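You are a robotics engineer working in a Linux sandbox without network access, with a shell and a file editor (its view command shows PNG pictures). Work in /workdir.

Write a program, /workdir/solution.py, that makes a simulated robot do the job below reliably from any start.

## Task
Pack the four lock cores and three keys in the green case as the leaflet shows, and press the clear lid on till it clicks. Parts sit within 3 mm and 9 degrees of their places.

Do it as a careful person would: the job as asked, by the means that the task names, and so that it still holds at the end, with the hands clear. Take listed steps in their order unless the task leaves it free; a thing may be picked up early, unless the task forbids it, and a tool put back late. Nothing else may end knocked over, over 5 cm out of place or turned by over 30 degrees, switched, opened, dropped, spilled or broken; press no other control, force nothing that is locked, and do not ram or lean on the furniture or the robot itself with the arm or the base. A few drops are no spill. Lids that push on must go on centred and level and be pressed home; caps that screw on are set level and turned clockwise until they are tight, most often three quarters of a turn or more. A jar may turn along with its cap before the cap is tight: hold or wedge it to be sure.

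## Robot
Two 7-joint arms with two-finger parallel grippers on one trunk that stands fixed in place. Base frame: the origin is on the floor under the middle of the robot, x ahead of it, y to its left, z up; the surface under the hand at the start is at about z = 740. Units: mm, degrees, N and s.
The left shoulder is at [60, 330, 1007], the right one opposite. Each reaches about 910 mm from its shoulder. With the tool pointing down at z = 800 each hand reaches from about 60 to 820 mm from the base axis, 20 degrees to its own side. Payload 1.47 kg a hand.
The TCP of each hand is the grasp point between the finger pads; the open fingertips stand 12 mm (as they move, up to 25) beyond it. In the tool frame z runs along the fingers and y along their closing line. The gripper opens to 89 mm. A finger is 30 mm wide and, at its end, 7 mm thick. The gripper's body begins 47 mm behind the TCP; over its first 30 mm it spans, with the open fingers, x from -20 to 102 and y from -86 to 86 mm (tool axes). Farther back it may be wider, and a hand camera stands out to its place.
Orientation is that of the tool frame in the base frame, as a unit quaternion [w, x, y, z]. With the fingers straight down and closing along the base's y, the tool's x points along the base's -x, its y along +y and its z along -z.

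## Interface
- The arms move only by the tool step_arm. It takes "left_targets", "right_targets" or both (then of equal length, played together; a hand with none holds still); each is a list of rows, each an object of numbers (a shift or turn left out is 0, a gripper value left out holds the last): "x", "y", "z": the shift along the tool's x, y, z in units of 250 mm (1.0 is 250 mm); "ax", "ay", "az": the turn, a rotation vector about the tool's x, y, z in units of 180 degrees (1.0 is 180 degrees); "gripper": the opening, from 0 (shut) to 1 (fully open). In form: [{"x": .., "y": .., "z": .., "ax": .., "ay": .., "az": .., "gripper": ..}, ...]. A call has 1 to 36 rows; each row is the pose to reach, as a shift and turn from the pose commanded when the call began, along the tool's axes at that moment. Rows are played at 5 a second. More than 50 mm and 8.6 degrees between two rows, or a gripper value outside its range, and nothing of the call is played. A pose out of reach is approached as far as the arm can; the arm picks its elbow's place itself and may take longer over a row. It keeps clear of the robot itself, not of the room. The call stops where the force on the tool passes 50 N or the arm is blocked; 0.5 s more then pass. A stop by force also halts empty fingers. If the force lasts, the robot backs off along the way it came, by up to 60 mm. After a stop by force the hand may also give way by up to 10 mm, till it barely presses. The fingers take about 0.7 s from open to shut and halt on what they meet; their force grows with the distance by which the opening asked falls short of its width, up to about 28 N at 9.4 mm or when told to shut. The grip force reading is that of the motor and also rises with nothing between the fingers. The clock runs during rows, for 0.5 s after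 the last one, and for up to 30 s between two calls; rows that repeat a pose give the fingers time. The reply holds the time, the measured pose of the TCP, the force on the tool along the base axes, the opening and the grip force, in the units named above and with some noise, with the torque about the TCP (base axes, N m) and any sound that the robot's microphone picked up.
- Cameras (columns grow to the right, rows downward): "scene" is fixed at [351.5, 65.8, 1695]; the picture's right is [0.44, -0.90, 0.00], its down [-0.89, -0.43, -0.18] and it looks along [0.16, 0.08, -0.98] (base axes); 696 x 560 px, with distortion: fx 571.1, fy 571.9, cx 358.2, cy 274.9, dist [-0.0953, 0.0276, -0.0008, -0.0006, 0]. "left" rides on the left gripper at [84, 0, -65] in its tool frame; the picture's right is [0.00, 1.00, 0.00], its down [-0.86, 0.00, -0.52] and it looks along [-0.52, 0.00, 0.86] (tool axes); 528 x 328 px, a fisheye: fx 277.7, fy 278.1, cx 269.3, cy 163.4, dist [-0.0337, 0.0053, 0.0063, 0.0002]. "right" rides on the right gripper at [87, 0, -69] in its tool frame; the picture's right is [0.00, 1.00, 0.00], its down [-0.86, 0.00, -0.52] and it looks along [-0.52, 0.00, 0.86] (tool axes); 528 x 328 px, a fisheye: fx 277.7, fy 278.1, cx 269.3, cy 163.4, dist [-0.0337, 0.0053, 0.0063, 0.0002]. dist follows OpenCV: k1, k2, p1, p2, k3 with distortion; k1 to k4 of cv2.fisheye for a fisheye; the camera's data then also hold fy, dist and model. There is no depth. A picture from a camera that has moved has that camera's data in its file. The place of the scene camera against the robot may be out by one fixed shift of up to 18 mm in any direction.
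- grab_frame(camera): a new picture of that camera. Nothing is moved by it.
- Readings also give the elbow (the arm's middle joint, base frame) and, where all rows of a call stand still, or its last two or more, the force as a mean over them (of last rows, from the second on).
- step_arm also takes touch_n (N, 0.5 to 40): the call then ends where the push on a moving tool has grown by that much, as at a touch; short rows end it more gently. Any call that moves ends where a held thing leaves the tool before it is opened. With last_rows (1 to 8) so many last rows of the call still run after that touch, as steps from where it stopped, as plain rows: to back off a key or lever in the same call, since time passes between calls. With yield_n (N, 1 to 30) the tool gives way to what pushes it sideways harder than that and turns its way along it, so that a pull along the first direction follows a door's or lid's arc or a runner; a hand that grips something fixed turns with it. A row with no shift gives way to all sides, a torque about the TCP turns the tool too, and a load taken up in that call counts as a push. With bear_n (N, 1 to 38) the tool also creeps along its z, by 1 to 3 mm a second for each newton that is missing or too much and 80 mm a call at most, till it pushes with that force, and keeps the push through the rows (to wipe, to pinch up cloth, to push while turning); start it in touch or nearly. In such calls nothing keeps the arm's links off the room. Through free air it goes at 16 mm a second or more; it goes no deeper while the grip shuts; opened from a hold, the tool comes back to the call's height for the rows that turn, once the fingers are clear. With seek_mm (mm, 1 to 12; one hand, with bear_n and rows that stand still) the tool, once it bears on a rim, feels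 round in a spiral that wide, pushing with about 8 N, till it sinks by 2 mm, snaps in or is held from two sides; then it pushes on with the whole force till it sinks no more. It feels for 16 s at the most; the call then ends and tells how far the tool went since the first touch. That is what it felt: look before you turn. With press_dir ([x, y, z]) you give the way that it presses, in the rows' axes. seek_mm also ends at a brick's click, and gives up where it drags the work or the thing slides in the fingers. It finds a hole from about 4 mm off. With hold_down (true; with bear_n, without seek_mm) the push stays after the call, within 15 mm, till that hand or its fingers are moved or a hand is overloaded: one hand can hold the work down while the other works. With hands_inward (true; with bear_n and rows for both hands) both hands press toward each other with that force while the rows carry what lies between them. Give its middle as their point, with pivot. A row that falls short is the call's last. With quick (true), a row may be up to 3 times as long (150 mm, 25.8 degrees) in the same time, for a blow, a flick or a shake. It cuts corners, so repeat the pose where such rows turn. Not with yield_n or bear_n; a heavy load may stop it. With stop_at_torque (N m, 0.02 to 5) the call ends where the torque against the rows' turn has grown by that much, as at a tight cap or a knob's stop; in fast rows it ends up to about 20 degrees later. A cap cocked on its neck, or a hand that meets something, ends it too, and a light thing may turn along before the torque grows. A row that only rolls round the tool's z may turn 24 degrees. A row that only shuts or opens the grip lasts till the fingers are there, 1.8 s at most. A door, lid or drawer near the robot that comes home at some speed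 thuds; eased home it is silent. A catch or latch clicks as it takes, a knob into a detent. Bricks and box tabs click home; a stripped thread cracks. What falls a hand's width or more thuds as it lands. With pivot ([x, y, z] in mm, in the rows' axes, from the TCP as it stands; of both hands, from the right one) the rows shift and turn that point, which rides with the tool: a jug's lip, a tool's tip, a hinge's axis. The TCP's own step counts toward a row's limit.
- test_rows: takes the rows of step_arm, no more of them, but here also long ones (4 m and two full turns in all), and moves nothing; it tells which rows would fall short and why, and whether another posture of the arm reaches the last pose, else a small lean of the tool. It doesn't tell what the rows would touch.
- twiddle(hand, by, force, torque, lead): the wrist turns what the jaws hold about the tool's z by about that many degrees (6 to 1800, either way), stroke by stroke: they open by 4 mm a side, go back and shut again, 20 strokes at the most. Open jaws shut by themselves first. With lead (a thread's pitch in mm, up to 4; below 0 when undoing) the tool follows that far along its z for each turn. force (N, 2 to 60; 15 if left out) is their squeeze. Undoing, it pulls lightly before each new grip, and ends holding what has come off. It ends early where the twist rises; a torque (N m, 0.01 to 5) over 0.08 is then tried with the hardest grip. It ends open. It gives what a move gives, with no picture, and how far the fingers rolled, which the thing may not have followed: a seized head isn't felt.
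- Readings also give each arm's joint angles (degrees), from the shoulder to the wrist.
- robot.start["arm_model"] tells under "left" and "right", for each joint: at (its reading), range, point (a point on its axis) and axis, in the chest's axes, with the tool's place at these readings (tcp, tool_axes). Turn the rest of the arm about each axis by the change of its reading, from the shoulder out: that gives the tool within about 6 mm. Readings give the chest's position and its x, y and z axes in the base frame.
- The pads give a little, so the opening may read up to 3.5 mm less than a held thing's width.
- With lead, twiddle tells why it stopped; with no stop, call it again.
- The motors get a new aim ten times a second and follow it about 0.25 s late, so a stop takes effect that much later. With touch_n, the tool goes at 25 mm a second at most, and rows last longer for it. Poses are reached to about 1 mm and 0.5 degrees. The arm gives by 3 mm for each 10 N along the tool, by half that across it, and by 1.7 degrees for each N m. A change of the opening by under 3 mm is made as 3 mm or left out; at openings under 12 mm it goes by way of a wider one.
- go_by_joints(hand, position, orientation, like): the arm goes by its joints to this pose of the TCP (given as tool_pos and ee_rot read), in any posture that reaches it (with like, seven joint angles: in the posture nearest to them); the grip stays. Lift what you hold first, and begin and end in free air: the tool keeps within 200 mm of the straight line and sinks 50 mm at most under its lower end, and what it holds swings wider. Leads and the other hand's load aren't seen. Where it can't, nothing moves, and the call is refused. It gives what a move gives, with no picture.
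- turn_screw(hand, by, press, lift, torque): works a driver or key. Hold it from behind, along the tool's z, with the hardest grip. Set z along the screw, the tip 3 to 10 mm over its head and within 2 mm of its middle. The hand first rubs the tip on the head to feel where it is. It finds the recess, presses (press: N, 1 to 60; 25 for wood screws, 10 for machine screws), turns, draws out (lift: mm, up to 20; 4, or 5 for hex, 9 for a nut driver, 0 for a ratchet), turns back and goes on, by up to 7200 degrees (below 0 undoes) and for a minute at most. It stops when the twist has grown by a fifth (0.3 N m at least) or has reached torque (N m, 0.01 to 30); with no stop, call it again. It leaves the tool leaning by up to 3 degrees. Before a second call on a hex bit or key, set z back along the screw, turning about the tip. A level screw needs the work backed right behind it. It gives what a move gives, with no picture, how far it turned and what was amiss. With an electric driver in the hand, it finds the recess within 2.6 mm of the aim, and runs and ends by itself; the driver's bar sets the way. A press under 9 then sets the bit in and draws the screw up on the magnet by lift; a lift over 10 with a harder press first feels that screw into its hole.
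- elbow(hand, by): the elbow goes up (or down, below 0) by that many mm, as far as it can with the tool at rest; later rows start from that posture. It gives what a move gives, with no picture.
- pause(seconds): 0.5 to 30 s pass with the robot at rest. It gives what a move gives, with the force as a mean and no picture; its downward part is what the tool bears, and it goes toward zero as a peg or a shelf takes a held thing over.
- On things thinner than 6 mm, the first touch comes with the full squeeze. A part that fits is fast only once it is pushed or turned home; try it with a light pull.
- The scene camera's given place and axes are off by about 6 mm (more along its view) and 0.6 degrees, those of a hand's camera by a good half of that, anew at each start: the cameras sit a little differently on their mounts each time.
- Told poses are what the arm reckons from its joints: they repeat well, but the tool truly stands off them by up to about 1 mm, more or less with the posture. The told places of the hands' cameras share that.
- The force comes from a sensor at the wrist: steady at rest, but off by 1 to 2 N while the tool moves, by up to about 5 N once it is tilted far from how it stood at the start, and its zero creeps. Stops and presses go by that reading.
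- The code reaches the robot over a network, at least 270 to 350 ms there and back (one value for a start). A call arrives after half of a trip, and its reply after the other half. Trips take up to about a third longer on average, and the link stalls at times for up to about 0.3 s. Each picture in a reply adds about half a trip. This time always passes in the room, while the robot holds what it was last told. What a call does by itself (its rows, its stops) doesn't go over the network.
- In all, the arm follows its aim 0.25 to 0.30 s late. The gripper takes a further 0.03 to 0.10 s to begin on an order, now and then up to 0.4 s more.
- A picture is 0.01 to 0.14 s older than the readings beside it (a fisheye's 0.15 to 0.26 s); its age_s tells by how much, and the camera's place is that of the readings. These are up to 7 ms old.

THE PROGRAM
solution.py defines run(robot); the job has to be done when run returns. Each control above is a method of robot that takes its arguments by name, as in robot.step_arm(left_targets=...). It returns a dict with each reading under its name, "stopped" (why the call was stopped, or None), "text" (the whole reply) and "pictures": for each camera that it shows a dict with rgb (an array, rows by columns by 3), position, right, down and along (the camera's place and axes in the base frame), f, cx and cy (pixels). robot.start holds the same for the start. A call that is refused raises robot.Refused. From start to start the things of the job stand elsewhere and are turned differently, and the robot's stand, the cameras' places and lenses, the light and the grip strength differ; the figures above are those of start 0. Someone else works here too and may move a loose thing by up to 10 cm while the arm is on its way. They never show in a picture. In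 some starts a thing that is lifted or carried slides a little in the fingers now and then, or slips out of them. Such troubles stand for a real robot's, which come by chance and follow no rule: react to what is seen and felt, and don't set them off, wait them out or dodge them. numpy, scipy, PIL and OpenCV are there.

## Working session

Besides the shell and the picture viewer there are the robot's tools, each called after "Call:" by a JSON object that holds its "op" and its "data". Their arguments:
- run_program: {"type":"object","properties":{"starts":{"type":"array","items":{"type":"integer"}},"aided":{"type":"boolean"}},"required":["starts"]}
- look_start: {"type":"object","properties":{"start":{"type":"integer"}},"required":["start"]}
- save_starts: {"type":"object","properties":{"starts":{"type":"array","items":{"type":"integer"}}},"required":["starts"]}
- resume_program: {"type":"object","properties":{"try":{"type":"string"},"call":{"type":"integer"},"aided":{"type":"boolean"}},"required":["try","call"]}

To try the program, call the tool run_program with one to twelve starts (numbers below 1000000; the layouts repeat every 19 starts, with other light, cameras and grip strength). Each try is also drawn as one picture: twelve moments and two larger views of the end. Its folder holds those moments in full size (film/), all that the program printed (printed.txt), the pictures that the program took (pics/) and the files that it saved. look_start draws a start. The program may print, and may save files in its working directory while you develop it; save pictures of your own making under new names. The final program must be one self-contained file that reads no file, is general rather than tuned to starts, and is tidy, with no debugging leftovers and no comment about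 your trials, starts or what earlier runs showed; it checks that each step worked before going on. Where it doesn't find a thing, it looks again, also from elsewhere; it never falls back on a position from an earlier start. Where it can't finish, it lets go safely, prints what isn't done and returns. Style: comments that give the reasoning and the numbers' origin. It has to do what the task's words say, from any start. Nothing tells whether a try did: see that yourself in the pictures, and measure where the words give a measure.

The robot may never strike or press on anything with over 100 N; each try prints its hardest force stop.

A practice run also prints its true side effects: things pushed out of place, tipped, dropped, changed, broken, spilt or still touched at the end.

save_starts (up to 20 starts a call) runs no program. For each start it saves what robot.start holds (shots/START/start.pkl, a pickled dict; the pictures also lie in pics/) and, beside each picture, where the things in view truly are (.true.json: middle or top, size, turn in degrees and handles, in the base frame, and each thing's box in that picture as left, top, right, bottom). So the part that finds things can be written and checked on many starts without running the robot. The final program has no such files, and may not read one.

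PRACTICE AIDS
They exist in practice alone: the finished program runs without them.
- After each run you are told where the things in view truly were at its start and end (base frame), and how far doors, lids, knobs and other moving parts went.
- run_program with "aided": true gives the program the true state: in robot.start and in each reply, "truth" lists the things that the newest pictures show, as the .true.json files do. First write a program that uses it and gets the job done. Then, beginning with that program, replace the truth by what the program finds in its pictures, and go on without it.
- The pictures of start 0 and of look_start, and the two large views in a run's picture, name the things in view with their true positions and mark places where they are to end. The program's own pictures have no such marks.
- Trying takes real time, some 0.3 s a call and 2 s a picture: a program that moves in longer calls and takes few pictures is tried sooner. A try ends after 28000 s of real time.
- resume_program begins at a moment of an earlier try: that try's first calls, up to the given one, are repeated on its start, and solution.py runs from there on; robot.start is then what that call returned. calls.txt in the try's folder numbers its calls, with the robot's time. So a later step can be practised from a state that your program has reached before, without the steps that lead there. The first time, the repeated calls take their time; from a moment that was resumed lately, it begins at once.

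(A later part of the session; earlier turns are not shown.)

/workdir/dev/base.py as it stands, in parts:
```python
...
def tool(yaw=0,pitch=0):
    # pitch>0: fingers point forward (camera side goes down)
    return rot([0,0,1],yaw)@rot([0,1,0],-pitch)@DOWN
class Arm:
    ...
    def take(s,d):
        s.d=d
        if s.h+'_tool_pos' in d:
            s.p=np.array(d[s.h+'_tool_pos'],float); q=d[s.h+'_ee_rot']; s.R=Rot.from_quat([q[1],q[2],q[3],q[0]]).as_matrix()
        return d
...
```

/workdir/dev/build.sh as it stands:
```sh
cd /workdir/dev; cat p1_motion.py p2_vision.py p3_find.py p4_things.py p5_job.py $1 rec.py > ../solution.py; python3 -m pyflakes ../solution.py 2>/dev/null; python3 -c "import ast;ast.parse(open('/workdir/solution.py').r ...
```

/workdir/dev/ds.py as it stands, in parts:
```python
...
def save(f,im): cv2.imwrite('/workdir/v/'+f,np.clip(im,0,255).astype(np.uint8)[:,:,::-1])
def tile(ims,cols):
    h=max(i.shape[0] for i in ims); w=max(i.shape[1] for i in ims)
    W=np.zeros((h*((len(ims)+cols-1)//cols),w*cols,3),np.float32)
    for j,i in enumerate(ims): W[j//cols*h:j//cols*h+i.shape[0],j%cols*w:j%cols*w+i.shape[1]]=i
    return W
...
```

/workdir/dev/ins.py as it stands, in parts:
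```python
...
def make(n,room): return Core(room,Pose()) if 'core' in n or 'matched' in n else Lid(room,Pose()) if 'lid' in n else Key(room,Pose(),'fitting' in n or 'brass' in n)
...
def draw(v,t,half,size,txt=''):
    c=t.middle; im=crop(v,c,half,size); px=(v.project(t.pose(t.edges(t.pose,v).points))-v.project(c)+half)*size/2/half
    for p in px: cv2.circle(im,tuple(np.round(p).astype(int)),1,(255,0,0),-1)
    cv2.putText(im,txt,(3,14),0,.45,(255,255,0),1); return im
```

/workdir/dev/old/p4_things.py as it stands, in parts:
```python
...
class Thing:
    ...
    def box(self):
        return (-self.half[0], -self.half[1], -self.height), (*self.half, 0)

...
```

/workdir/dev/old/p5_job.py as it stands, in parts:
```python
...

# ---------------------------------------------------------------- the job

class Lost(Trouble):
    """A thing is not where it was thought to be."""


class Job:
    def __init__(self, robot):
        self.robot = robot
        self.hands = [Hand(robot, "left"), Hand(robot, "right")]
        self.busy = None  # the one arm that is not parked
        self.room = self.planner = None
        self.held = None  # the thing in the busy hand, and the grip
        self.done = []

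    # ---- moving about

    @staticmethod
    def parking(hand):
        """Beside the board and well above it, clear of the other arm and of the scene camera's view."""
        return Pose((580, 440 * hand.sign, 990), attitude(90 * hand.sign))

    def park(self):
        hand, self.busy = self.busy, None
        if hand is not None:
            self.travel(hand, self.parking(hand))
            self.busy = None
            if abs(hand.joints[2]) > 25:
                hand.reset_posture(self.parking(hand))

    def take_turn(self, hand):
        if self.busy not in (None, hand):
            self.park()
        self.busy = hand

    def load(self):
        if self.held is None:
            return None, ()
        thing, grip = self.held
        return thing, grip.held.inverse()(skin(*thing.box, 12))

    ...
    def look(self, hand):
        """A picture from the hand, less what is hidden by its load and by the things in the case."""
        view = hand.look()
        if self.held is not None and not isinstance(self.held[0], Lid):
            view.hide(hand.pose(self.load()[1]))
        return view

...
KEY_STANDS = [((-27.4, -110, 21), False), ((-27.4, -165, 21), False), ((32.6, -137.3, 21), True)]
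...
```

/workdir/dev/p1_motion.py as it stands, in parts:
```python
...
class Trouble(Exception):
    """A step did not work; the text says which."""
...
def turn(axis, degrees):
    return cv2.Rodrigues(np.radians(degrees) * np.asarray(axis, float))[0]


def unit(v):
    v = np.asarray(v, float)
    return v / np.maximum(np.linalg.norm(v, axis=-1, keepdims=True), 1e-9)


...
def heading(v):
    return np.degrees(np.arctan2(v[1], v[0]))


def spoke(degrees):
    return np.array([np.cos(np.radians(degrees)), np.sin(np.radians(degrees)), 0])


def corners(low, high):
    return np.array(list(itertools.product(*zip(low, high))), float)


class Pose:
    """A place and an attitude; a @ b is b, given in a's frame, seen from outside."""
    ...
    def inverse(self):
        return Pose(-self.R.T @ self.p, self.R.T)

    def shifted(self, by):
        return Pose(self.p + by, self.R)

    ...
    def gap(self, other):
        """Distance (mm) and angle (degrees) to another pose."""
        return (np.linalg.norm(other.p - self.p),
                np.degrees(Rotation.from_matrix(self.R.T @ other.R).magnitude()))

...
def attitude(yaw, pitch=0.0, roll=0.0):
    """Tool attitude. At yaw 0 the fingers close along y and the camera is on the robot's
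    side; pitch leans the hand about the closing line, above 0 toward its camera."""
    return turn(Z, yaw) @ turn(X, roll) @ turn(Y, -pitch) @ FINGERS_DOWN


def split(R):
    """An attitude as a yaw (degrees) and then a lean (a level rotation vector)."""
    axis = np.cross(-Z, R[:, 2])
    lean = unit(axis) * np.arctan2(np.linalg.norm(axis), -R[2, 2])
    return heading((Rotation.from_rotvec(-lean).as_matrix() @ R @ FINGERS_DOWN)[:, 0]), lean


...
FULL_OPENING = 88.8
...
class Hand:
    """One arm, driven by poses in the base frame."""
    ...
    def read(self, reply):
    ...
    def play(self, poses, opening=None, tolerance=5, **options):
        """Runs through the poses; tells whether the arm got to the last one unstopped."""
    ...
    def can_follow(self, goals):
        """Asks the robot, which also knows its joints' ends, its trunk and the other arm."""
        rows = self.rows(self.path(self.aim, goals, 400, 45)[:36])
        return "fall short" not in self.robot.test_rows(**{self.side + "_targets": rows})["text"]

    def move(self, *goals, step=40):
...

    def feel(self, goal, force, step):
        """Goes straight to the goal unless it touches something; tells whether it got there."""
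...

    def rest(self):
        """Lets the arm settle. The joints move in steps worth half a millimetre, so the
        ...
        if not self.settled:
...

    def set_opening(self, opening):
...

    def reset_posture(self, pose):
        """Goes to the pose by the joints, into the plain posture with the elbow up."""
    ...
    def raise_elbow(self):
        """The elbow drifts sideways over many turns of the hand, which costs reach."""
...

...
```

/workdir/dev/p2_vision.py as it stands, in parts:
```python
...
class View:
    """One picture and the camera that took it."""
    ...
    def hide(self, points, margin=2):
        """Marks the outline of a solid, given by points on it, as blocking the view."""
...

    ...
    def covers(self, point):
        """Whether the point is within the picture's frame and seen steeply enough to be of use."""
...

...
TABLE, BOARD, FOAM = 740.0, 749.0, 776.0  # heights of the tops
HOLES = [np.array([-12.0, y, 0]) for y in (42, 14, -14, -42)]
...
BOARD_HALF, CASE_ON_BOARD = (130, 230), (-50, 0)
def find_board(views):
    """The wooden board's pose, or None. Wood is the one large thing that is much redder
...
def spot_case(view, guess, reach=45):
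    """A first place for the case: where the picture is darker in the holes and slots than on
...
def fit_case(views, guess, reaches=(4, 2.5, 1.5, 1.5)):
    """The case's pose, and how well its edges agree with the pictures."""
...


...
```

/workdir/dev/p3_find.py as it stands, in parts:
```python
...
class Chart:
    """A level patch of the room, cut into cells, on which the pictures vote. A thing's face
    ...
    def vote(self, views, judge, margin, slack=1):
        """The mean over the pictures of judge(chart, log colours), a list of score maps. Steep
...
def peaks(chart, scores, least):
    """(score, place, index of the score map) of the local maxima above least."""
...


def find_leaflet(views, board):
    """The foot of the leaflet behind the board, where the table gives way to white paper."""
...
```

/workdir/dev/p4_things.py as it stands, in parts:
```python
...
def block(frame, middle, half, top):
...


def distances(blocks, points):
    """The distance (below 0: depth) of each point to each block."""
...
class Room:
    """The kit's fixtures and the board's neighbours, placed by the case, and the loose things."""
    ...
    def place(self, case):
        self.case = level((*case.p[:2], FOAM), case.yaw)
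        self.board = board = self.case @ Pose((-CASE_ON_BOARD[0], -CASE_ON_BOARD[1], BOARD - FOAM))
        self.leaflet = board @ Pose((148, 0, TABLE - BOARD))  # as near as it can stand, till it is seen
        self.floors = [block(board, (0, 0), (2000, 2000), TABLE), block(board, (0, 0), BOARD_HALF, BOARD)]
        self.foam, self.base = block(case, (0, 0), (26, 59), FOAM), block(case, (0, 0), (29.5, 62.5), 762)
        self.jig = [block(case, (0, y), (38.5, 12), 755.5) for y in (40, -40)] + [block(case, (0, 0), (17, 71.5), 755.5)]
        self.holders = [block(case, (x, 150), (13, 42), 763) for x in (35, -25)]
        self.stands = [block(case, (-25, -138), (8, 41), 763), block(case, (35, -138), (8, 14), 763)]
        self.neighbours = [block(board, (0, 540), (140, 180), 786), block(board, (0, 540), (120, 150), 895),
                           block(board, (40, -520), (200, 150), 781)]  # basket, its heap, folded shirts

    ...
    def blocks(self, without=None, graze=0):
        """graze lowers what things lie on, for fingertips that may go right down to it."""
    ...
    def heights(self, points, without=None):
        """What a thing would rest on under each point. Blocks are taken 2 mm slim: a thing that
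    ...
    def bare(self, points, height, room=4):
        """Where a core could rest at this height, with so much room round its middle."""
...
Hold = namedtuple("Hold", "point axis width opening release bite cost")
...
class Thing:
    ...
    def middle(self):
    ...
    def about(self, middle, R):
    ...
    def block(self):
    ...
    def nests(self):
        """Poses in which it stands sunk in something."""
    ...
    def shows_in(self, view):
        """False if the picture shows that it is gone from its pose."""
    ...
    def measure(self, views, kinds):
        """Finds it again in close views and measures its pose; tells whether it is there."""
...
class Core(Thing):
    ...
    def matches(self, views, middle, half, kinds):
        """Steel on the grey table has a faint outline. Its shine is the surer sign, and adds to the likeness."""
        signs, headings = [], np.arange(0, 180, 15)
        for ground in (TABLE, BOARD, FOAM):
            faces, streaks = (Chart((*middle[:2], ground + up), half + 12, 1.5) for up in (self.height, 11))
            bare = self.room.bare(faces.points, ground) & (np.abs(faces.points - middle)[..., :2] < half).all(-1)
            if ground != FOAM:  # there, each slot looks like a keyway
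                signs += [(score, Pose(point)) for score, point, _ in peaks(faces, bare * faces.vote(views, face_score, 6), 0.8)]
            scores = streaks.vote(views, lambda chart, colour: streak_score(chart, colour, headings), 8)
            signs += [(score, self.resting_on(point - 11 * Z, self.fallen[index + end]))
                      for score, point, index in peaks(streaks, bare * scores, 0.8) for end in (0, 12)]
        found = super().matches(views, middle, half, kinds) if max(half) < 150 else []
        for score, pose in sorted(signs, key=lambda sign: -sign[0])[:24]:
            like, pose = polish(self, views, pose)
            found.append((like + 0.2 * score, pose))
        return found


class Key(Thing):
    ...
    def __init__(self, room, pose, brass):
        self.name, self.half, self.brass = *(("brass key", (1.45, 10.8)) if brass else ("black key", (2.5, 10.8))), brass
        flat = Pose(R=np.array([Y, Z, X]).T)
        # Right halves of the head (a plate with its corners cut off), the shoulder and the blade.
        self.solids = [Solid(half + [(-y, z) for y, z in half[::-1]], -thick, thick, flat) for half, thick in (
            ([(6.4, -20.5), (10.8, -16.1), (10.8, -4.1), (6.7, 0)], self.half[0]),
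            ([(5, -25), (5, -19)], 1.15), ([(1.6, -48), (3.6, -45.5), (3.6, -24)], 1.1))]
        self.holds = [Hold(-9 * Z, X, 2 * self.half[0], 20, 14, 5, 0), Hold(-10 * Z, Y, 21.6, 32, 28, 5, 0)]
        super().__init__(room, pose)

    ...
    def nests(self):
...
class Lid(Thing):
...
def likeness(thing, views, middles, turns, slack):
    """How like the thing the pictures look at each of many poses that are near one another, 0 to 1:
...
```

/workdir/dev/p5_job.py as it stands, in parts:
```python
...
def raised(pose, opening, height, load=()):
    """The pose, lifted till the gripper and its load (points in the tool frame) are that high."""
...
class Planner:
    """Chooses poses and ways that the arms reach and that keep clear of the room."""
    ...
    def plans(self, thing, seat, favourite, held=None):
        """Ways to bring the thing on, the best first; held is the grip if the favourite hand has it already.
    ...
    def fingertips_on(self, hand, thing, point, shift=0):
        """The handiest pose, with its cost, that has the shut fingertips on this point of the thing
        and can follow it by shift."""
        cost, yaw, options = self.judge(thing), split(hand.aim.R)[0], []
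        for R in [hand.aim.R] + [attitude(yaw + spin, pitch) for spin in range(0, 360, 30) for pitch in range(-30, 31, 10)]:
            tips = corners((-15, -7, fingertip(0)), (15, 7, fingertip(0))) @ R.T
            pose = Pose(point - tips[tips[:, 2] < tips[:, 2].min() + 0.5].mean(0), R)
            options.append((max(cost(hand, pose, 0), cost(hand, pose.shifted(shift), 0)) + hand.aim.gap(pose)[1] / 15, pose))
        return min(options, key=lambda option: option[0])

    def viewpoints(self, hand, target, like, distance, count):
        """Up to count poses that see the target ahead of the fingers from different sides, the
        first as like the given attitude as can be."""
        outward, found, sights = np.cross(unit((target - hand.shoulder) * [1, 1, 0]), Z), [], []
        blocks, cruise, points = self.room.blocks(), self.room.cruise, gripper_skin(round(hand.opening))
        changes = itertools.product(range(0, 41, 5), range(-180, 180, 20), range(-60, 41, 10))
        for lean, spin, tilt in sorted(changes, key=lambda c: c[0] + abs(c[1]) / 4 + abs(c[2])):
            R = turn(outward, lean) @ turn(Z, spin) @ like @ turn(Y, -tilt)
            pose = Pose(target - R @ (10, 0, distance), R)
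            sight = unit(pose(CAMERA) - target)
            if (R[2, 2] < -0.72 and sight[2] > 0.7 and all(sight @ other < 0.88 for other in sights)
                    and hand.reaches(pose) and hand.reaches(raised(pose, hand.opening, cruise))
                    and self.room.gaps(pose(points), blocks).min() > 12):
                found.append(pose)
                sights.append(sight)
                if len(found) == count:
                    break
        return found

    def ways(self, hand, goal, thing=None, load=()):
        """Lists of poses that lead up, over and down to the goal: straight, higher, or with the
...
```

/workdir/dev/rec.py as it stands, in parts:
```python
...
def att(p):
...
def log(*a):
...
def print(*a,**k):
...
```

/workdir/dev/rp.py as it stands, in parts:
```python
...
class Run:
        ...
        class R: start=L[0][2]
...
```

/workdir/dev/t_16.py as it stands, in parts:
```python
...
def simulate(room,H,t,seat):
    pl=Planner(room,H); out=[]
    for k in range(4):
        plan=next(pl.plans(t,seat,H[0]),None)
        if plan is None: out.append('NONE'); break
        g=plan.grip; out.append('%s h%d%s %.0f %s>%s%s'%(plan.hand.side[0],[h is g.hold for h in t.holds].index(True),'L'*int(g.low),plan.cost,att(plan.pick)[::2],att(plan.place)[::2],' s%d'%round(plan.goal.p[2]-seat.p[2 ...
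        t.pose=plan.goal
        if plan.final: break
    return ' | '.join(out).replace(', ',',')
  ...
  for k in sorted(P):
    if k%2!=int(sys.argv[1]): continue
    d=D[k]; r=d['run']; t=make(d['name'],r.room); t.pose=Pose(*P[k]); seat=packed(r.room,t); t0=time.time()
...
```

```bash
cd /workdir/dev; python3 - <<'E'
s=open('p4_things.py').read()
s=s.replace('''        self.holds = [Hold(-9 * Z, X, 2 * self.half[0], 20, 14, 5, 0), Hold(-10 * Z, Y, 21.6, 32, 28, 5, 0)]
''','''        # By its faces; by its edges; the same with less play, beside a wall.
        self.holds = [Hold(-9 * Z, X, 2 * self.half[0], 20, 14, 5, 0),
                      Hold(-10 * Z, Y, 21.6, 32, 28, 5, 0), Hold(-10 * Z, Y, 21.6, 27, 26, 5, 4)]
''')
open('p4_things.py','w').write(s)
s=open('p5_job.py').read()
s=s.replace('''    def viewpoints(self''','''    def drag(self, thing):
        """(hand, pose, shift) to slide a thing that can't be gripped into the open with the fingertips, or None."""
        points, shifts = thing.pose(thing.points[::3]), []
        spot = np.r_[thing.pose(thing.holds[0].point)[:2], points[:, 2].max()]
        walls = [b for b in self.room.blocks(thing) if b.top > points[:, 2].min() + 2] + [self.room.floors[1]]
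        for length, angle in itertools.product((25, 45, 70), range(0, 360, 15)):
            shift = length * spoke(angle)
            swept = points + np.linspace(0.2, 1, 8)[:, None, None] * shift
            if (self.room.heights(swept, thing) < swept[..., 2] + 2.5).all():
                space = min(np.abs(distances(walls, (spot + shift) * [1, 1, 0])).min(), 35)
                shifts.append((length / 10 + shift[0] / 15 - space + self.rng.uniform(0, 3 * thing.snags), shift))
        for _, shift in sorted(shifts, key=lambda pair: pair[0])[:8]:
            options = [(cost + np.linalg.norm(aside) / 2, hand, pose) for hand in self.hands
                       for aside in [0 * X] + [7 * spoke(angle) for angle in range(0, 360, 60)]
                       for cost, pose in [self.fingertips_on(hand, thing, spot + aside, shift)] if cost < np.inf]
            if options:
                return (*min(options, key=lambda option: option[0])[1:], shift)
        return None

    def viewpoints(self''')
s=s.replace('''            options.append((max(cost(hand, pose, 0), cost(hand, pose.shifted(shift), 0)) + hand.aim.gap(pose)[1] / 15, pose))''','''            worst = max(cost(hand, pose.shifted(share * shift), 0) for share in (0, 0.5, 1))
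            options.append((worst + hand.aim.gap(pose)[1] / 30, pose))''')
s+='''

# ---------------------------------------------------------------- the job

class Job:
    def __init__(self, robot):
        self.robot = robot
        self.hands = [Hand(robot, "left"), Hand(robot, "right")]
        self.busy = None  # the one arm that is not parked
        self.room = self.planner = None
        self.held = None  # the thing in the busy hand, and the grip
        self.surveys = 0
        self.to_do = list(ORDER)

    # ---- moving about

    @staticmethod
    def parking(hand):
        """Beside the board and well above it, clear of the other arm and of the scene camera's view."""
        return Pose((580, 440 * hand.sign, 990), attitude(90 * hand.sign))

    def park(self):
        hand = self.busy
        if hand is not None:
            self.travel(hand, self.parking(hand))
            if abs(hand.joints[2]) > 25:
                hand.reset_posture(self.parking(hand))
            self.busy = None

    def take_turn(self, hand):
        if self.busy is not hand:
            self.park()
        self.busy = hand

    def load(self):
        """The held thing, and points all over it in the tool frame."""
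        if self.held is None:
            return None, ()
        thing, grip = self.held
        return thing, grip.tool.inverse()(thing.points)

    def rise(self, hand, height=None):
        goal = raised(hand.aim, hand.opening, height or self.room.cruise, self.load()[1])
        if goal.p[2] > hand.aim.p[2] + 0.5:
            hand.move(goal, step=25)

    def travel(self, hand, goal):
        self.take_turn(hand)
        hand.raise_elbow()
        for way in self.planner.ways(hand, goal, *self.load()):
            if hand.can_follow(way):
                return hand.move(*way)
        raise Trouble(f"no clear way for the {hand.side} arm")

    def open_to(self, hand, opening):
        """Takes the hand up to where its fingers can move freely, and sets them."""
        self.take_turn(hand)
        self.rise(hand)
        if abs(hand.opening - opening) > 3:
            hand.set_opening(opening)

    # ---- finding things

    def look_at(self, hand, target, like, distance, count=1):
        """Up to count pictures of the target from different sides, the last with the hand about as in like."""
        views = []
        self.take_turn(hand)
        for pose in self.planner.viewpoints(hand, target, like, distance, count)[::-1]:
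            way = next(filter(hand.can_follow, self.planner.ways(hand, pose)), None)
            if way is not None:
                hand.move(*way)
                views.append(hand.look())
                hand.raise_elbow()
        return views

    def find_kit(self):
        for hand in self.hands:
            hand.reset_posture(self.parking(hand))
        board = find_board([View(self.robot.grab_frame(camera="scene")["pictures"]["scene"])])
        for hand, x in itertools.product(self.hands, (520, 400)):
            if board is None:
                hand.move(Pose((x, 120 * hand.sign, 1080), attitude(90 * hand.sign, -15)))
                board = find_board([hand.look()])
                hand.move(self.parking(hand))
        if board is None:
            raise Trouble("the kit's board was not found")
        self.room = Room(board @ Pose((*CASE_ON_BOARD, FOAM - BOARD)))
        self.planner = Planner(self.room, self.hands)

    def calibrate(self, hand):
        """The camera sits some millimetres off its told place: look at the case from all round."""
        yaw = 90 * hand.sign
        for distance, reach in ((170, 60), (220, 110)):
            spots = [spot_case(view, self.room.case, reach)
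                     for view in self.look_at(hand, self.room.case.p, attitude(yaw, -25), distance)]
            if not spots or spots[0] is None:
                continue
            self.room.place(spots[0])
            views = []
            for like in (attitude(yaw, -20), attitude(yaw, 10), attitude(180, -10), attitude(-yaw)):
                views += self.look_at(hand, self.room.case.p, like, distance / 2)
            result = calibrate(views, self.room.case)
            if result is not None:
                hand.mount, hand.case = result
                return self.room.place(hand.case)
        raise Trouble(f"the {hand.side} hand's camera did not find the case")

    def sweep(self, hand):
        """Pictures from above of this hand's half of the table, each survey from other places."""
        views, (ahead, aside) = [], [(-30, 0), (-120, -55), (20, 30), (-170, 0)][self.surveys % 4]
        self.open_to(hand, FULL_OPENING)
        for y in (0, 110, 220, 330):
            target = self.room.board((ahead, (y + aside) * hand.sign, 0))
            views += self.look_at(hand, target, attitude(90 * hand.sign, -20), 190)
        return views

    def survey(self):
        self.surveys += 1
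        return [view for hand in sorted(self.hands, key=lambda hand: hand is not self.busy) for view in self.sweep(hand)]

    def take_stock(self, views):
        """Notes where the things are. The keys' stands are part of the board."""
        room = self.room
        room.leaflet = find_leaflet(views, room.board) or room.leaflet
        room.things = [Key(room, room.case @ Pose(top, Key.standing[0]), top[0] > 0) for top in KEY_STANDS]
        for key in room.things:
            key.lost = False
        for kind, count in ((Lid, 1), (Core, len(HOLES))):
            things = [kind(room, room.case) for _ in range(count)]
            for thing, (score, pose) in zip(things, things[0].sightings(views, *room.whole, 1)):
                thing.pose, thing.lost = pose, score < thing.least
                log("stock", thing.name, round(score, 2), thing.middle.round(), thing.upright)
            room.things += things

    def nearest(self, point):
        return min(self.hands, key=lambda hand: np.linalg.norm(point - hand.shoulder) - 40 * (hand is self.busy))

    def inspect(self, thing, plan=None):
        """Measures the thing from close by, last from about where the plan's hand will take it,
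        so that the arm's own errors cancel. Tells whether it is there."""
        plain = thing.upright and not thing.lost
        hand = plan.hand if plan else self.nearest(thing.middle)
        self.open_to(hand, plan.grip.hold.opening if plan and plain else 40)
        like = attitude(split(plan.pick.R)[0] if plan else 90 * hand.sign, -10)
        views = self.look_at(hand, thing.pose.p if plain else thing.middle, plan.pick.R if plan and plain else like,
                             thing.distance, 2 if plain else 4)
        before = thing.pose
        thing.lost = len(views) < 2 or not thing.measure(views, 1 if plain else 3)
        log("measured", thing.name, len(views), round(getattr(thing, "score", 0), 2), "LOST" * thing.lost, thing.middle.round(1), "moved", round(before.gap(thing.pose)[0], 1), "tilt", round(np.degrees(np.arccos(np.clip(thing.pose.R[2, 2], -1, 1)))), round(heading(thing.pose.R[:, 2])))
        return not thing.lost

    def hunt(self, thing):
        """Looks for a lost thing round where it was last, then all over the table."""
        last = np.r_[thing.middle[:2], BOARD]
        for half in (70, 135, None, None):
            if half == 70:
                hand = self.nearest(last)
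                self.open_to(hand, FULL_OPENING)
                views = self.look_at(hand, last, attitude(90 * hand.sign, -20), 170, 4)
            elif half is None:
                views = self.survey()
            sightings = thing.sightings(views, *((last, (half, half)) if half else self.room.whole), 2)
            log("hunt", thing.name, half, len(views), [(round(s, 2), p(thing.centre).round().astype(int).tolist()) for s, p in sightings[:4]])
            for score, thing.pose in sightings[:3]:
                if score > thing.least - 0.04 + 0.12 * (half == 70):
                    if self.inspect(thing):
                        return
                    thing.failures += [thing.middle] * 2
        thing.pose = Pose(last)
        raise Trouble(f"a {thing.name} is nowhere to be seen")

    # ---- handling

    def choose(self, thing, seat):
        """The best plan that the robot can follow, or None."""
        for plan in self.planner.plans(thing, seat, self.busy):
            self.take_turn(plan.hand)
            over = [raised(pose, plan.grip.hold.opening, self.room.cruise) for pose in (plan.pick, plan.place)]
            if plan.hand.can_follow([over[0], plan.pick, over[0], over[1], plan.place]):
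                log("plan", thing.name, plan.hand.side, "hold", [h is plan.grip.hold for h in thing.holds].index(True), "low" * int(plan.grip.low), "final", plan.final, "cost", round(plan.cost, 1), "pick", att(plan.pick), "place", att(plan.place), "goal", (plan.goal.p - self.room.case.p).round(1))
                return plan
            log("refused", plan.hand.side, att(plan.pick), att(plan.place))
        return None

    def miss(self, thing, text):
        thing.failures.append(thing.middle)
        return Trouble(text)

    def pick(self, thing, plan):
        hand, grip, hold = plan.hand, plan.grip, plan.grip.hold
        self.open_to(hand, hold.opening)
        self.travel(hand, raised(plan.pick, hold.opening, min(self.room.cruise, thing.block().top + 25)))
        if not thing.shows_in(hand.look()) and thing.snags % 3 < 2:
            raise Trouble(f"the {thing.name} seems to have been moved")
        if grip.low:
            # The arm's height is good to 1 mm only: feel for the ground, and stay just off it.
            if hand.feel(plan.pick.shifted(3 * Z), 4, 5) and not hand.feel(plan.pick.shifted(-3 * Z), 2.5, 0.7):
                log("ground", (hand.pose.p - plan.pick.p).round(1), hand.force)
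                hand.move(hand.aim.shifted(0.5 * Z))
        else:
            hand.feel(plan.pick, 5, 5)
        hand.rest()
        off = plan.pick.inverse()(hand.pose.p)
        if np.linalg.norm(off) > 3.5:
            raise self.miss(thing, f"the fingers met something on the way to the {thing.name}")
        hand.set_opening(0)
        log("gripped", hand.opening, hand.squeeze, hand.force, "off", off.round(1))
        if not -2.2 < hand.opening - hold.width < (12 if hold.cost and hold.width > 40 else 1.5):
            raise self.miss(thing, f"the grip on the {thing.name} reads {hand.opening} mm")
        # The jaws centre it; along the pads it is wherever the hand came to rest.
        self.held = thing, grip._replace(tool=grip.tool @ Pose(off * [1, 0, 1]))
        self.rise(hand)
        self.check_hold(hand)

    def holding(self, hand):
        return self.held is not None and hand.opening > 0.6 * self.held[1].hold.width

    def check_hold(self, hand):
        if not self.holding(hand):
            raise Trouble(f"the {self.held[0].name} slipped out of the fingers")

    def let_go(self, hand, pose):
        thing, grip = self.held
        hand.set_opening(grip.hold.release)
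        thing.pose, thing.failures, self.held = pose, [], None

    def set_down(self, hand, goal):
        """Sets the held thing down by touch."""
        place = goal @ self.held[1].tool
        self.travel(hand, place.shifted(25 * Z))
        self.check_hold(hand)
        if hand.feel(place.shifted(8 * Z), 4, 5):
            hand.feel(place.shifted(-10 * Z), 3, 1.2)
        log("set down", (hand.pose.p - place.p).round(1), hand.force, hand.opening)
        self.let_go(hand, goal)
        self.rise(hand)

    def drag(self, thing):
        drag = self.planner.drag(thing)
        if drag is None:
            raise self.miss(thing, f"there is no way to get at the {thing.name}")
        hand, pose, shift = drag
        self.open_to(hand, 0)
        self.travel(hand, pose.shifted(15 * Z))
        # 6 N on the rubbery fingertips takes it along.
        if not hand.feel(pose.shifted(-8 * Z), 6, 1.2):
            log("drag", shift.round(), att(pose), (hand.pose.p - pose.p).round(1), hand.force)
            start = hand.pose.p
            hand.aim = hand.aim.shifted(-1.2 * Z)
            hand.feel(hand.aim.shifted(shift), 15, 5)
            log("dragged", (hand.pose.p - start).round(1), hand.force, hand.stopped)
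            thing.pose = thing.pose.shifted((hand.pose.p - start) * [1, 1, 0])
        self.rise(hand)

    def aim_at_case(self, hand):
        """The case's pose as this arm reckons it in this posture."""
        view, (held, load) = hand.look(), self.load()
        if not isinstance(held, Lid):
            view.hide(hand.pose(load))
        for thing in self.room.things:
            if thing.packed:
                view.hide(thing.pose(corners((*thing.box[0][:2], thing.depth - thing.height), thing.box[1])))
        case, agreement = fit_case([view], hand.case)
        log("case", (case.p - hand.case.p).round(1), round(case.yaw - hand.case.yaw, 2), round(agreement, 2))
        return case if agreement > 0.5 and case.gap(hand.case)[0] < 5 else hand.case

    def insert(self, hand, goal):
        """Puts the held thing into its seat. Where it lands on the rim instead, it is lifted
        and tried a little aside, mostly along the pads, where it may have slid."""
        thing, grip = self.held
        self.travel(hand, raised(goal @ grip.tool, hand.opening, self.room.cruise, self.load()[1]))
        self.check_hold(hand)
        case = self.aim_at_case(hand)
        goal = case @ self.room.case.inverse() @ goal
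        place = goal @ grip.tool
        way_in = case.p[2] - (goal.p[2] - thing.height)
        along, across = unit(np.cross(place.R[:, 1], Z)), unit(place.R[:, 1] * [1, 1, 0])
        hand.move(place.shifted((hand.aim.p[2] - place.p[2]) * Z))
        hand.feel(place.shifted((way_in + 6) * Z), 4, 5)
        hand.rest()
        error = (place.p - hand.pose.p) * [1, 1, 0]
        hand.aim = hand.pose
        log("above", error.round(1))
        rim = 2.0  # how deep the thing may seem to be while it is still on the rim
        for a, b in SEARCH:
            spot = place.shifted(a * along + b * across)
            hand.move(spot.shifted((hand.aim.p[2] - spot.p[2]) * Z))
            arrived = hand.feel(spot, 7, 1.5)
            self.check_hold(hand)
            depth = way_in - (hand.pose.p[2] - spot.p[2])
            log("poke", a, b, arrived, round(depth, 1), "of", round(way_in, 1), hand.force, (hand.pose.p - spot.p).round(1))
            if arrived or depth > rim + 4:
                return self.let_go(hand, goal.shifted((way_in - thing.depth) * Z))
            rim = depth if (a, b) == SEARCH[0] else max(rim, depth)
            hand.move(hand.aim.shifted((3 + max(depth, 0)) * Z))
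        raise Trouble(f"the {thing.name} did not go into its seat")

    def touch_top(self, hand, top):
        """Comes down with shut fingers till they touch; returns how far above top (a pose) that was."""
        if hand.feel(top.shifted(4 * Z), 3, 3):
            hand.feel(top.shifted(-6 * Z), 2.5, 1)
        return hand.pose.p[2] - top.p[2]

    def press_home(self, hand, thing):
        """Feels with the shut fingertips how high the thing stands in its seat, and presses it down
        if need be. Tells whether it is home: at its height, and the lid after a click."""
        self.open_to(hand, 0)
        cost, top = self.planner.fingertips_on(hand, thing, thing.pose.p)
        if cost == np.inf:
            raise Trouble(f"the {thing.name} in the case is out of reach")
        self.travel(hand, top.shifted(22 * Z))
        proud, clicks = self.touch_top(hand, top), isinstance(thing, Lid)
        log("felt", round(proud, 1), hand.force, att(top))
        if -3 < proud < thing.depth - 2 and (clicks or proud > 1.5):
            for _ in range(30):  # the arm gives 0.3 mm per N, so each step adds about 5 N at most
                hand.play([hand.aim.shifted(-1.5 * Z)], tolerance=20)
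                log("press", hand.force, round(hand.pose.p[2] - top.p[2], 1), hand.heard, hand.stopped)
                if hand.stopped or abs(hand.force[2]) > thing.push - 4 or (clicks and "snap" in hand.heard):
                    break
            hand.move(top.shifted((max(proud, 0) + 5) * Z))
            proud = self.touch_top(hand, top)
            log("felt again", round(proud, 1))
        self.rise(hand)
        return -5 < proud < 2.5 and (not clicks or "snap" in hand.heard)

    def recover(self):
        """Gets the busy hand empty and up. What it still holds is set down on the table."""
        hand = self.busy
        if hand is None:
            return
        if self.held is not None:
            thing, grip = self.held
            hand.rest()
            if self.holding(hand):
                self.rise(hand)
                for plan in itertools.islice(self.planner.plans(thing, None, hand, grip), 1):
                    return self.set_down(hand, plan.goal)
            thing.pose, thing.lost, self.held = hand.pose @ grip.tool.inverse(), True, None
        if hand.squeeze > 5 and hand.opening > 1:
            hand.set_opening(hand.opening + 8)
        self.rise(hand)

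    def free_seats(self, thing):
        seats = thing.nests()[:len(thing.seats)]
        if isinstance(thing, Key):
            seats = seats[2:] if thing.brass else seats[:2]
        return [seat for seat in seats if all(other.pose.gap(seat)[0] > 8 for other in self.room.things if other.packed)]

    def advance(self, thing):
        """One move with the thing: into its seat if that can be, else to where it is easier to take."""
        seats = self.free_seats(thing)
        if thing.lost or not self.inspect(thing, self.choose(thing, seats[0])):
            self.hunt(thing)
        sunk = [seat for seat in seats if thing.upright and np.linalg.norm((thing.pose.p - seat.p)[:2]) < 4]
        if sunk and thing.snags % 3 == 1:
            hand, thing.pose = self.busy, sunk[0]
        else:
            seat, measurer = sunk[0] if sunk else seats[0], self.busy
            plan = self.choose(thing, seat)
            if plan is not None and plan.hand is not measurer and self.inspect(thing, plan):
                plan = self.choose(thing, seat)
            if plan is None:
                return self.drag(thing)
            hand = plan.hand
            self.pick(thing, plan)
            if not plan.final:
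                thing.snags = 0
                return self.set_down(hand, plan.goal)
            hand.heard = ""
            self.insert(hand, plan.goal)
        thing.packed = self.press_home(hand, thing)
        if not thing.packed:
            thing.lost = True
            raise Trouble(f"the {thing.name} is not home in its seat")

    def pack(self, name):
        """Brings one more thing of this name into the case."""
        for _ in range(14):
            thing = min((thing for thing in self.room.things if thing.name == name and not thing.packed),
                        key=lambda t: (t.snags > 3, t.lost and not t.snags, not t.upright and not t.snags, -t.pose.p[1]))
            try:
                self.advance(thing)
            except Trouble as trouble:
                print(f"{trouble}; trying again")
                thing.snags += 1
                self.recover()
            if thing.packed:
                return
        raise Trouble(f"gave up on a {name}")

    def run(self):
        self.find_kit()
        views = []
        for hand in self.hands[::-1]:
            self.calibrate(hand)
            views += self.sweep(hand)
        self.take_stock(views)
        while self.to_do:
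            self.pack(self.to_do[0])
            self.to_do.pop(0)
        self.park()


ORDER = [Core.name] * 4 + ["black key"] * 2 + ["brass key", Lid.name]  # as in the leaflet
SEARCH = ([(0, 0), (2, 0), (-2, 0), (0, 1.5), (0, -1.5), (4, 0), (-4, 0), (2, 1.5), (-2, -1.5), (2, -1.5), (-2, 1.5)]
          + [(a * sign, 0) for a in (6, 8, 10) for sign in (1, -1)])


def run(robot):
    job = Job(robot)
    try:
        job.run()
        print("The cores and keys are packed and the lid has clicked.")
    except (Trouble, robot.Refused) as trouble:
        print(f"Stopped: {trouble}. Not done: {', '.join(job.to_do) or 'parking the arm'}.")
        try:
            job.recover()
            job.park()
        except (Trouble, robot.Refused) as trouble:
            print(f"The hand could not be cleared: {trouble}.")
'''
open('p5_job.py','w').write(s)
s=open('p4_things.py').read()
s=s.replace('''        self.floors = [''','''        self.whole = board((-70, 0, 0)), (230, 375)  # middle and half size of the patch that things may be in
        self.floors = [''')
open('p4_things.py','w').write(s)
s=open('t_16.py').read()
s=s.replace("for k in range(4):","for k in range(5):").replace("        if plan is None: out.append('NONE'); break","""        if plan is None:
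            dr=pl.drag(t)
            if dr is None: out.append('NONE'); break
            out.append('drag %s %s'%(dr[2].round()[:2].astype(int).tolist(),att(dr[1])[::2])); t.pose=t.pose.shifted(dr[2]); continue""")
s=s.replace("if k%2!=int(sys.argv[1]): continue","if k%2!=int(sys.argv[1]) or k not in (4,8,18,24,26,40,41,45,50): continue")
open('t_16.py','w').write(s)
E
(python3 t_16.py 0 > o1.txt 2>&1 & python3 t_16.py 1 > o2.txt 2>&1; wait); cat o1.txt o2.txt
```

```text
4 fit 590 [4, -76, -21] 82 drag [-43,-12] (0,0) | drag [-70,0] (0,0) | drag [-25,0] (0,0) | drag [-25,0] (0,0) | drag [-25,0] (0,0) 7s
8 bla 540 [-52, 11, -24] 90 drag [-70,0] (0,-10) | l h1 17 (115,18)>(180,-72) s12 2s
18 bla 639 [44, 107, -11] 102 drag [39,-23] (0,20) | r h0 4 (-121,-12)>(-155,0) | l h0 17 (-155,-65)>(-90,25) s4 1s
24 bla 590 [-9, -22, 16] 127 NONE 0s
26 fit 590 [-3, -75, -23] 88 drag [68,-18] (0,30) | drag [18,18] (-30,0) | drag [-18,-18] (-30,0) | drag [18,18] (-30,0) | drag [-18,-18] (-30,0) 5s
40 bla 539 [-37, -42, -19] 90 drag [-70,0] (0,-10) | drag [-25,0] (0,0) | drag [-25,0] (0,0) | drag [-25,0] (0,0) | drag [-25,0] (0,0) 7s
50 fit 590 [3, -83, -22] 86 drag [-45,0] (-30,10) | drag [-70,0] (0,0) | r h1 29 (132,-55)>(-180,20) s4 3s
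41 bla 539 [46, 16, -22] 90 drag [25,0] (0,10) | l h1L 28 (82,-65)>(0,25) s12 1s
45 lid 540 [204, 97, -8] 90 drag [0,25] (30,30) | drag [0,25] (-60,20) | drag [0,25] (-60,20) | drag [0,25] (-60,20) | drag [0,25] (-60,20) 4s
```

```bash
cd /workdir/dev; python3 - <<'E'
s=open('p5_job.py').read()
s=s.replace('''        points, shifts = thing.pose(thing.points[::3]), []
        spot = np.r_[thing.pose(thing.holds[0].point)[:2], points[:, 2].max()]
''','''        points, spot, shifts = thing.pose(thing.points), thing.pose(thing.holds[0].point), []
        spot[2] = points[np.linalg.norm((points - spot)[:, :2], axis=1) < thing.size / 2, 2].max()
        passable = np.maximum(points[:, 2] + 2.5, self.room.heights(points, thing) + 0.1)
''').replace("if (self.room.heights(swept, thing) < swept[..., 2] + 2.5).all():","if (self.room.heights(swept, thing) < passable).all():")
s=s.replace('''        for _ in range(14):
            thing = min((thing for thing in self.room.things if thing.name == name and not thing.packed),
                        key=lambda t: (t.snags > 3, t.lost and not t.snags, not t.upright and not t.snags, -t.pose.p[1]))
            try:''','''        thing = min((thing for thing in self.room.things if thing.name == name and not thing.packed),
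                    key=lambda thing: (thing.lost, not thing.upright, -thing.pose.p[1]))
        for _ in range(14):
            try:''')
s=s.replace('''            if plan is not None and plan.hand is not measurer and self.inspect(thing, plan):
                plan = self.choose(thing, seat)
''','''            if plan is not None and plan.hand is not measurer:
                if not self.inspect(thing, plan):
                    raise Trouble(f"the {thing.name} is not where it was")
                plan = self.choose(thing, seat)
''')
open('p5_job.py','w').write(s)
E
sed -i 's/(4,8,18,24,26,40,41,45,50)/(24,45)/' t_16.py; (python3 t_16.py 0 > o1.txt 2>&1 & python3 t_16.py 1 > o2.txt 2>&1; wait); cat o1.txt o2.txt
cat > t_17.py <<'E'
from ins import *
for d in sorted(glob.glob('/workdir/runs/01[345]*'))[int(sys.argv[1])::2]:
    try: r=Run(d.split('/')[-1])
    except Exception: continue
    sh=[x for x in r.shots if 'sweep' in x['tag']][:8]
    if len(sh)<8: continue
    V=[r.view(x) for x in sh]; T=[t for x in sh for t in x['truth']]; out=d[-2:]; t0=time.time()
    r.room.leaflet=find_leaflet(V,r.room.board) or r.room.leaflet
    for nm,key,n in(('lid','lid',1),('core','matched',4)):
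        t=make(nm,r.room); S=t.sightings(V,*r.room.whole,1)
        err=[min(np.linalg.norm(p(t.centre)-u['centre']) for u in T if key in u['name']) for s,p in S[:n]]
        out+=' %s %s'%(np.round([s for s,p in S[:n+1]],2),np.round(err).astype(int))
        t.pose=S[0][1]; t.lost=False; r.room.things=[t]
    print(out,'%.0fs'%(time.time()-t0))
E
(python3 t_17.py 0 > o1.txt 2>&1 & python3 t_17.py 1 > o2.txt 2>&1; wait); cat o1.txt o2.txt
```

```text
24 bla 590 [-9, -22, 16] 127 drag [70,0] (-30,0) | l h0 5 (90,-36)>(155,4) | r h0 16 (155,-65)>(90,25) s4 2s
45 lid 540 [204, 97, -8] 90 drag [0,25] (30,30) | drag [0,25] (-60,20) | drag [0,25] (-60,20) | drag [0,25] (-60,20) | drag [0,25] (-60,20) 5s
40 [0.69 0.51] [1] [1.02 1.01 0.99 0.97] [1 1 1 2] 28s
43 [0.72 0.52] [1] [1.06 1.   0.99 0.96 0.55] [1 2 2 2] 27s
38 [0.72 0.53] [1] [1.05 0.98 0.97 0.95] [1 1 0 1] 26s
41 [0.79 0.5 ] [1] [1.06 1.05 1.04 1.02] [1 1 2 1] 24s
43 [0.72 0.52] [1] [1.06 1.01 0.99 0.94] [1 2 1 1] 24s
46 [0.73 0.54] [2] [1.12 1.06 0.96 0.91] [1 1 1 2] 23s
48 [0.72 0.5 ] [1] [1.12 1.08 1.   0.96] [1 1 1 1] 23s
50 [0.77 0.55] [1] [1.12 1.07 1.02 1.02] [1 1 1 1] 21s
58 [0.74 0.49] [2] [1.1  1.09 1.02 1.  ] [2 2 1 1] 20s
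66 [0.77 0.51] [1] [1.12 1.05 0.98] [1 1 1] 21s
68 [0.55 0.49] [1] [1.03 1.02 1.   0.98] [3 1 1 1] 21s
71 [0.66 0.52] [1] [1.05 1.03 1.01 1.  ] [2 2 3 1] 19s
74 [0.78 0.52] [2] [1.14 1.07 1.06 1.04] [1 2 1 1] 21s
42 [0.7  0.51] [2] [1.08 1.07 1.04 0.98] [1 1 2 2] 28s
44 [0.75 0.51] [1] [1.1  1.03 1.   0.96] [1 1 1 1] 26s
40 [0.69 0.51] [1] [1.06 1.   1.   0.99] [2 2 1 1] 26s
42 [0.7  0.53] [2] [1.09 1.07 1.05 0.96] [1 1 1 2] 24s
47 [0.71 0.5 ] [1] [1.07 1.07 0.98] [1 1 1] 24s
51 [0.73 0.56] [1] [1.1  1.03 1.02 0.98] [1 1 1 1] 23s
60 [0.76 0.51] [1] [1.08 1.05 1.04 0.97] [1 3 1 1] 22s
67 [0.73 0.52] [1] [1.08 1.04 1.02 0.99] [2 1 1 1] 21s
69 [0.74 0.51] [1] [1.06 1.03 1.   0.99] [1 1 1 1] 19s
72 [0.73 0.49] [1] [1.11 1.07 1.   0.88] [1 1 1 2] 21s
75 [0.76 0.5 ] [1] [1.1  1.06 0.97 0.82] [1 1 1 1] 20s
```

```bash
cd /workdir/dev; cat > t_18.py <<'E'
from ins import *
ims=[]
for n,nm,key in(('015_start66','core','matched'),('015_start68','lid','lid')):
    r=Run(n); sh=[x for x in r.shots if 'sweep' in x['tag']][:8]; V=[r.view(x) for x in sh]; T=[t for x in sh for t in x['truth'] if key in t['name']]
    r.room.leaflet=find_leaflet(V,r.room.board); print(r.room.board.inverse()(r.room.leaflet.p))
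    t=make(nm,r.room); S=t.sightings(V,*r.room.whole,1)
    for u in T:
        if nm=='lid' or min(np.linalg.norm(p(t.centre)-u['centre']) for s,p in S)>6: c=np.array(u['centre']); uu=u
    print(uu,r.room.board.inverse()(c)); t.pose=t.about(c,turn(Z,uu['yaw']+90))
    for v in V:
        if v.covers(c): ims.append(draw(v,t,110 if nm=='lid' else 50,260,'%.2f %.2f'%(likeness(t,[v],c[None],t.pose.R[None],1)[0,0],unit(v.camera.p-c)[2])))
save('a.png',tile(ims,6))
E
python3 t_18.py
```

```text
[ 1.72002437e+02 -1.39597987e-01 -9.00000000e+00]
{'name': 'matched core', 'centre': [642.0, -223.0, 762.0], 'size': [17.0, 17.0, 27.0], 'yaw': 87.0, 'tilt': 0, 'foot_top_z': [749.0, 776.0]} [-48.18938959 -93.2471372   13.        ]
[170.   0.  -9.]
{'name': 'case lid', 'centre': [731.0, 10.0, 772.0], 'size': [125.0, 59.0, 47.0], 'yaw': 46.0, 'tilt': 0, 'foot_top_z': [749.0, 796.0]} [90.64989713 89.92735037 23.        ]
```

View /workdir/v/a.png

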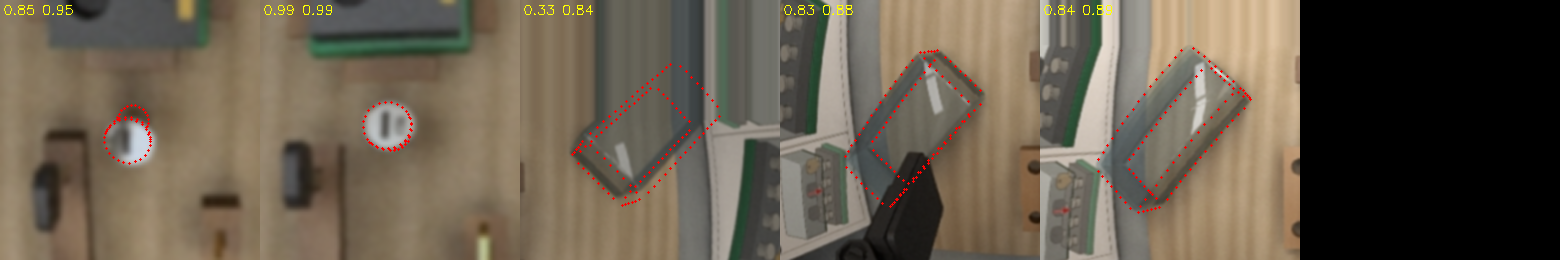

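```bash
cd /workdir/dev; cat > t_19.py <<'E'
from ins import *
for n in('015_start66','014_start47'):
    r=Run(n); sh=[x for x in r.shots if 'sweep' in x['tag']][:8]; V=[r.view(x) for x in sh]
    c=r.room.board((-48.2,-93.2,27)); ch=Chart(c,(30,30),1.5)
    for m in (4,6,10): print(n,m,[(round(s,2),(p-c).round()) for s,p,_ in peaks(ch,ch.vote(V,face_score,m),0.4)])
    print(r.room.bare(c[None],BOARD), [round(float(ch.vote([v],face_score,6)[0][18:23,18:23].max()),2) for v in V])
E
python3 t_19.py
```

```text
015_start66 4 [(np.float32(0.77), array([2., 0., 0.]))]
015_start66 6 [(np.float32(0.77), array([2., 0., 0.]))]
015_start66 10 [(np.float32(0.77), array([2., 0., 0.]))]
[ True] [0.14, 1.3, 0.0, 0.0, 0.0, 0.0, 0.0, 0.0]
014_start47 4 [(np.float32(0.75), array([ 0., -2.,  0.]))]
014_start47 6 [(np.float32(0.75), array([ 0., -2.,  0.]))]
014_start47 10 [(np.float32(0.75), array([ 0., -2.,  0.]))]
[ True] [0.0, 1.37, 0.0, 0.0, 0.0, 0.0, 0.0, 0.0]
```

```bash
cd /workdir/dev; sed -i 's/face_score, 6), 0.8)/face_score, 6), 0.55)/; s/bare \* scores, 0.8)/bare * scores, 0.6)/; s/\[:24\]/[:40]/; s/like + 0.2 \* score/like + 0.3 * (score - 0.4)/' p4_things.py; sh build.sh; wc -l ../solution.py
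```

```text
1659 ../solution.py
```

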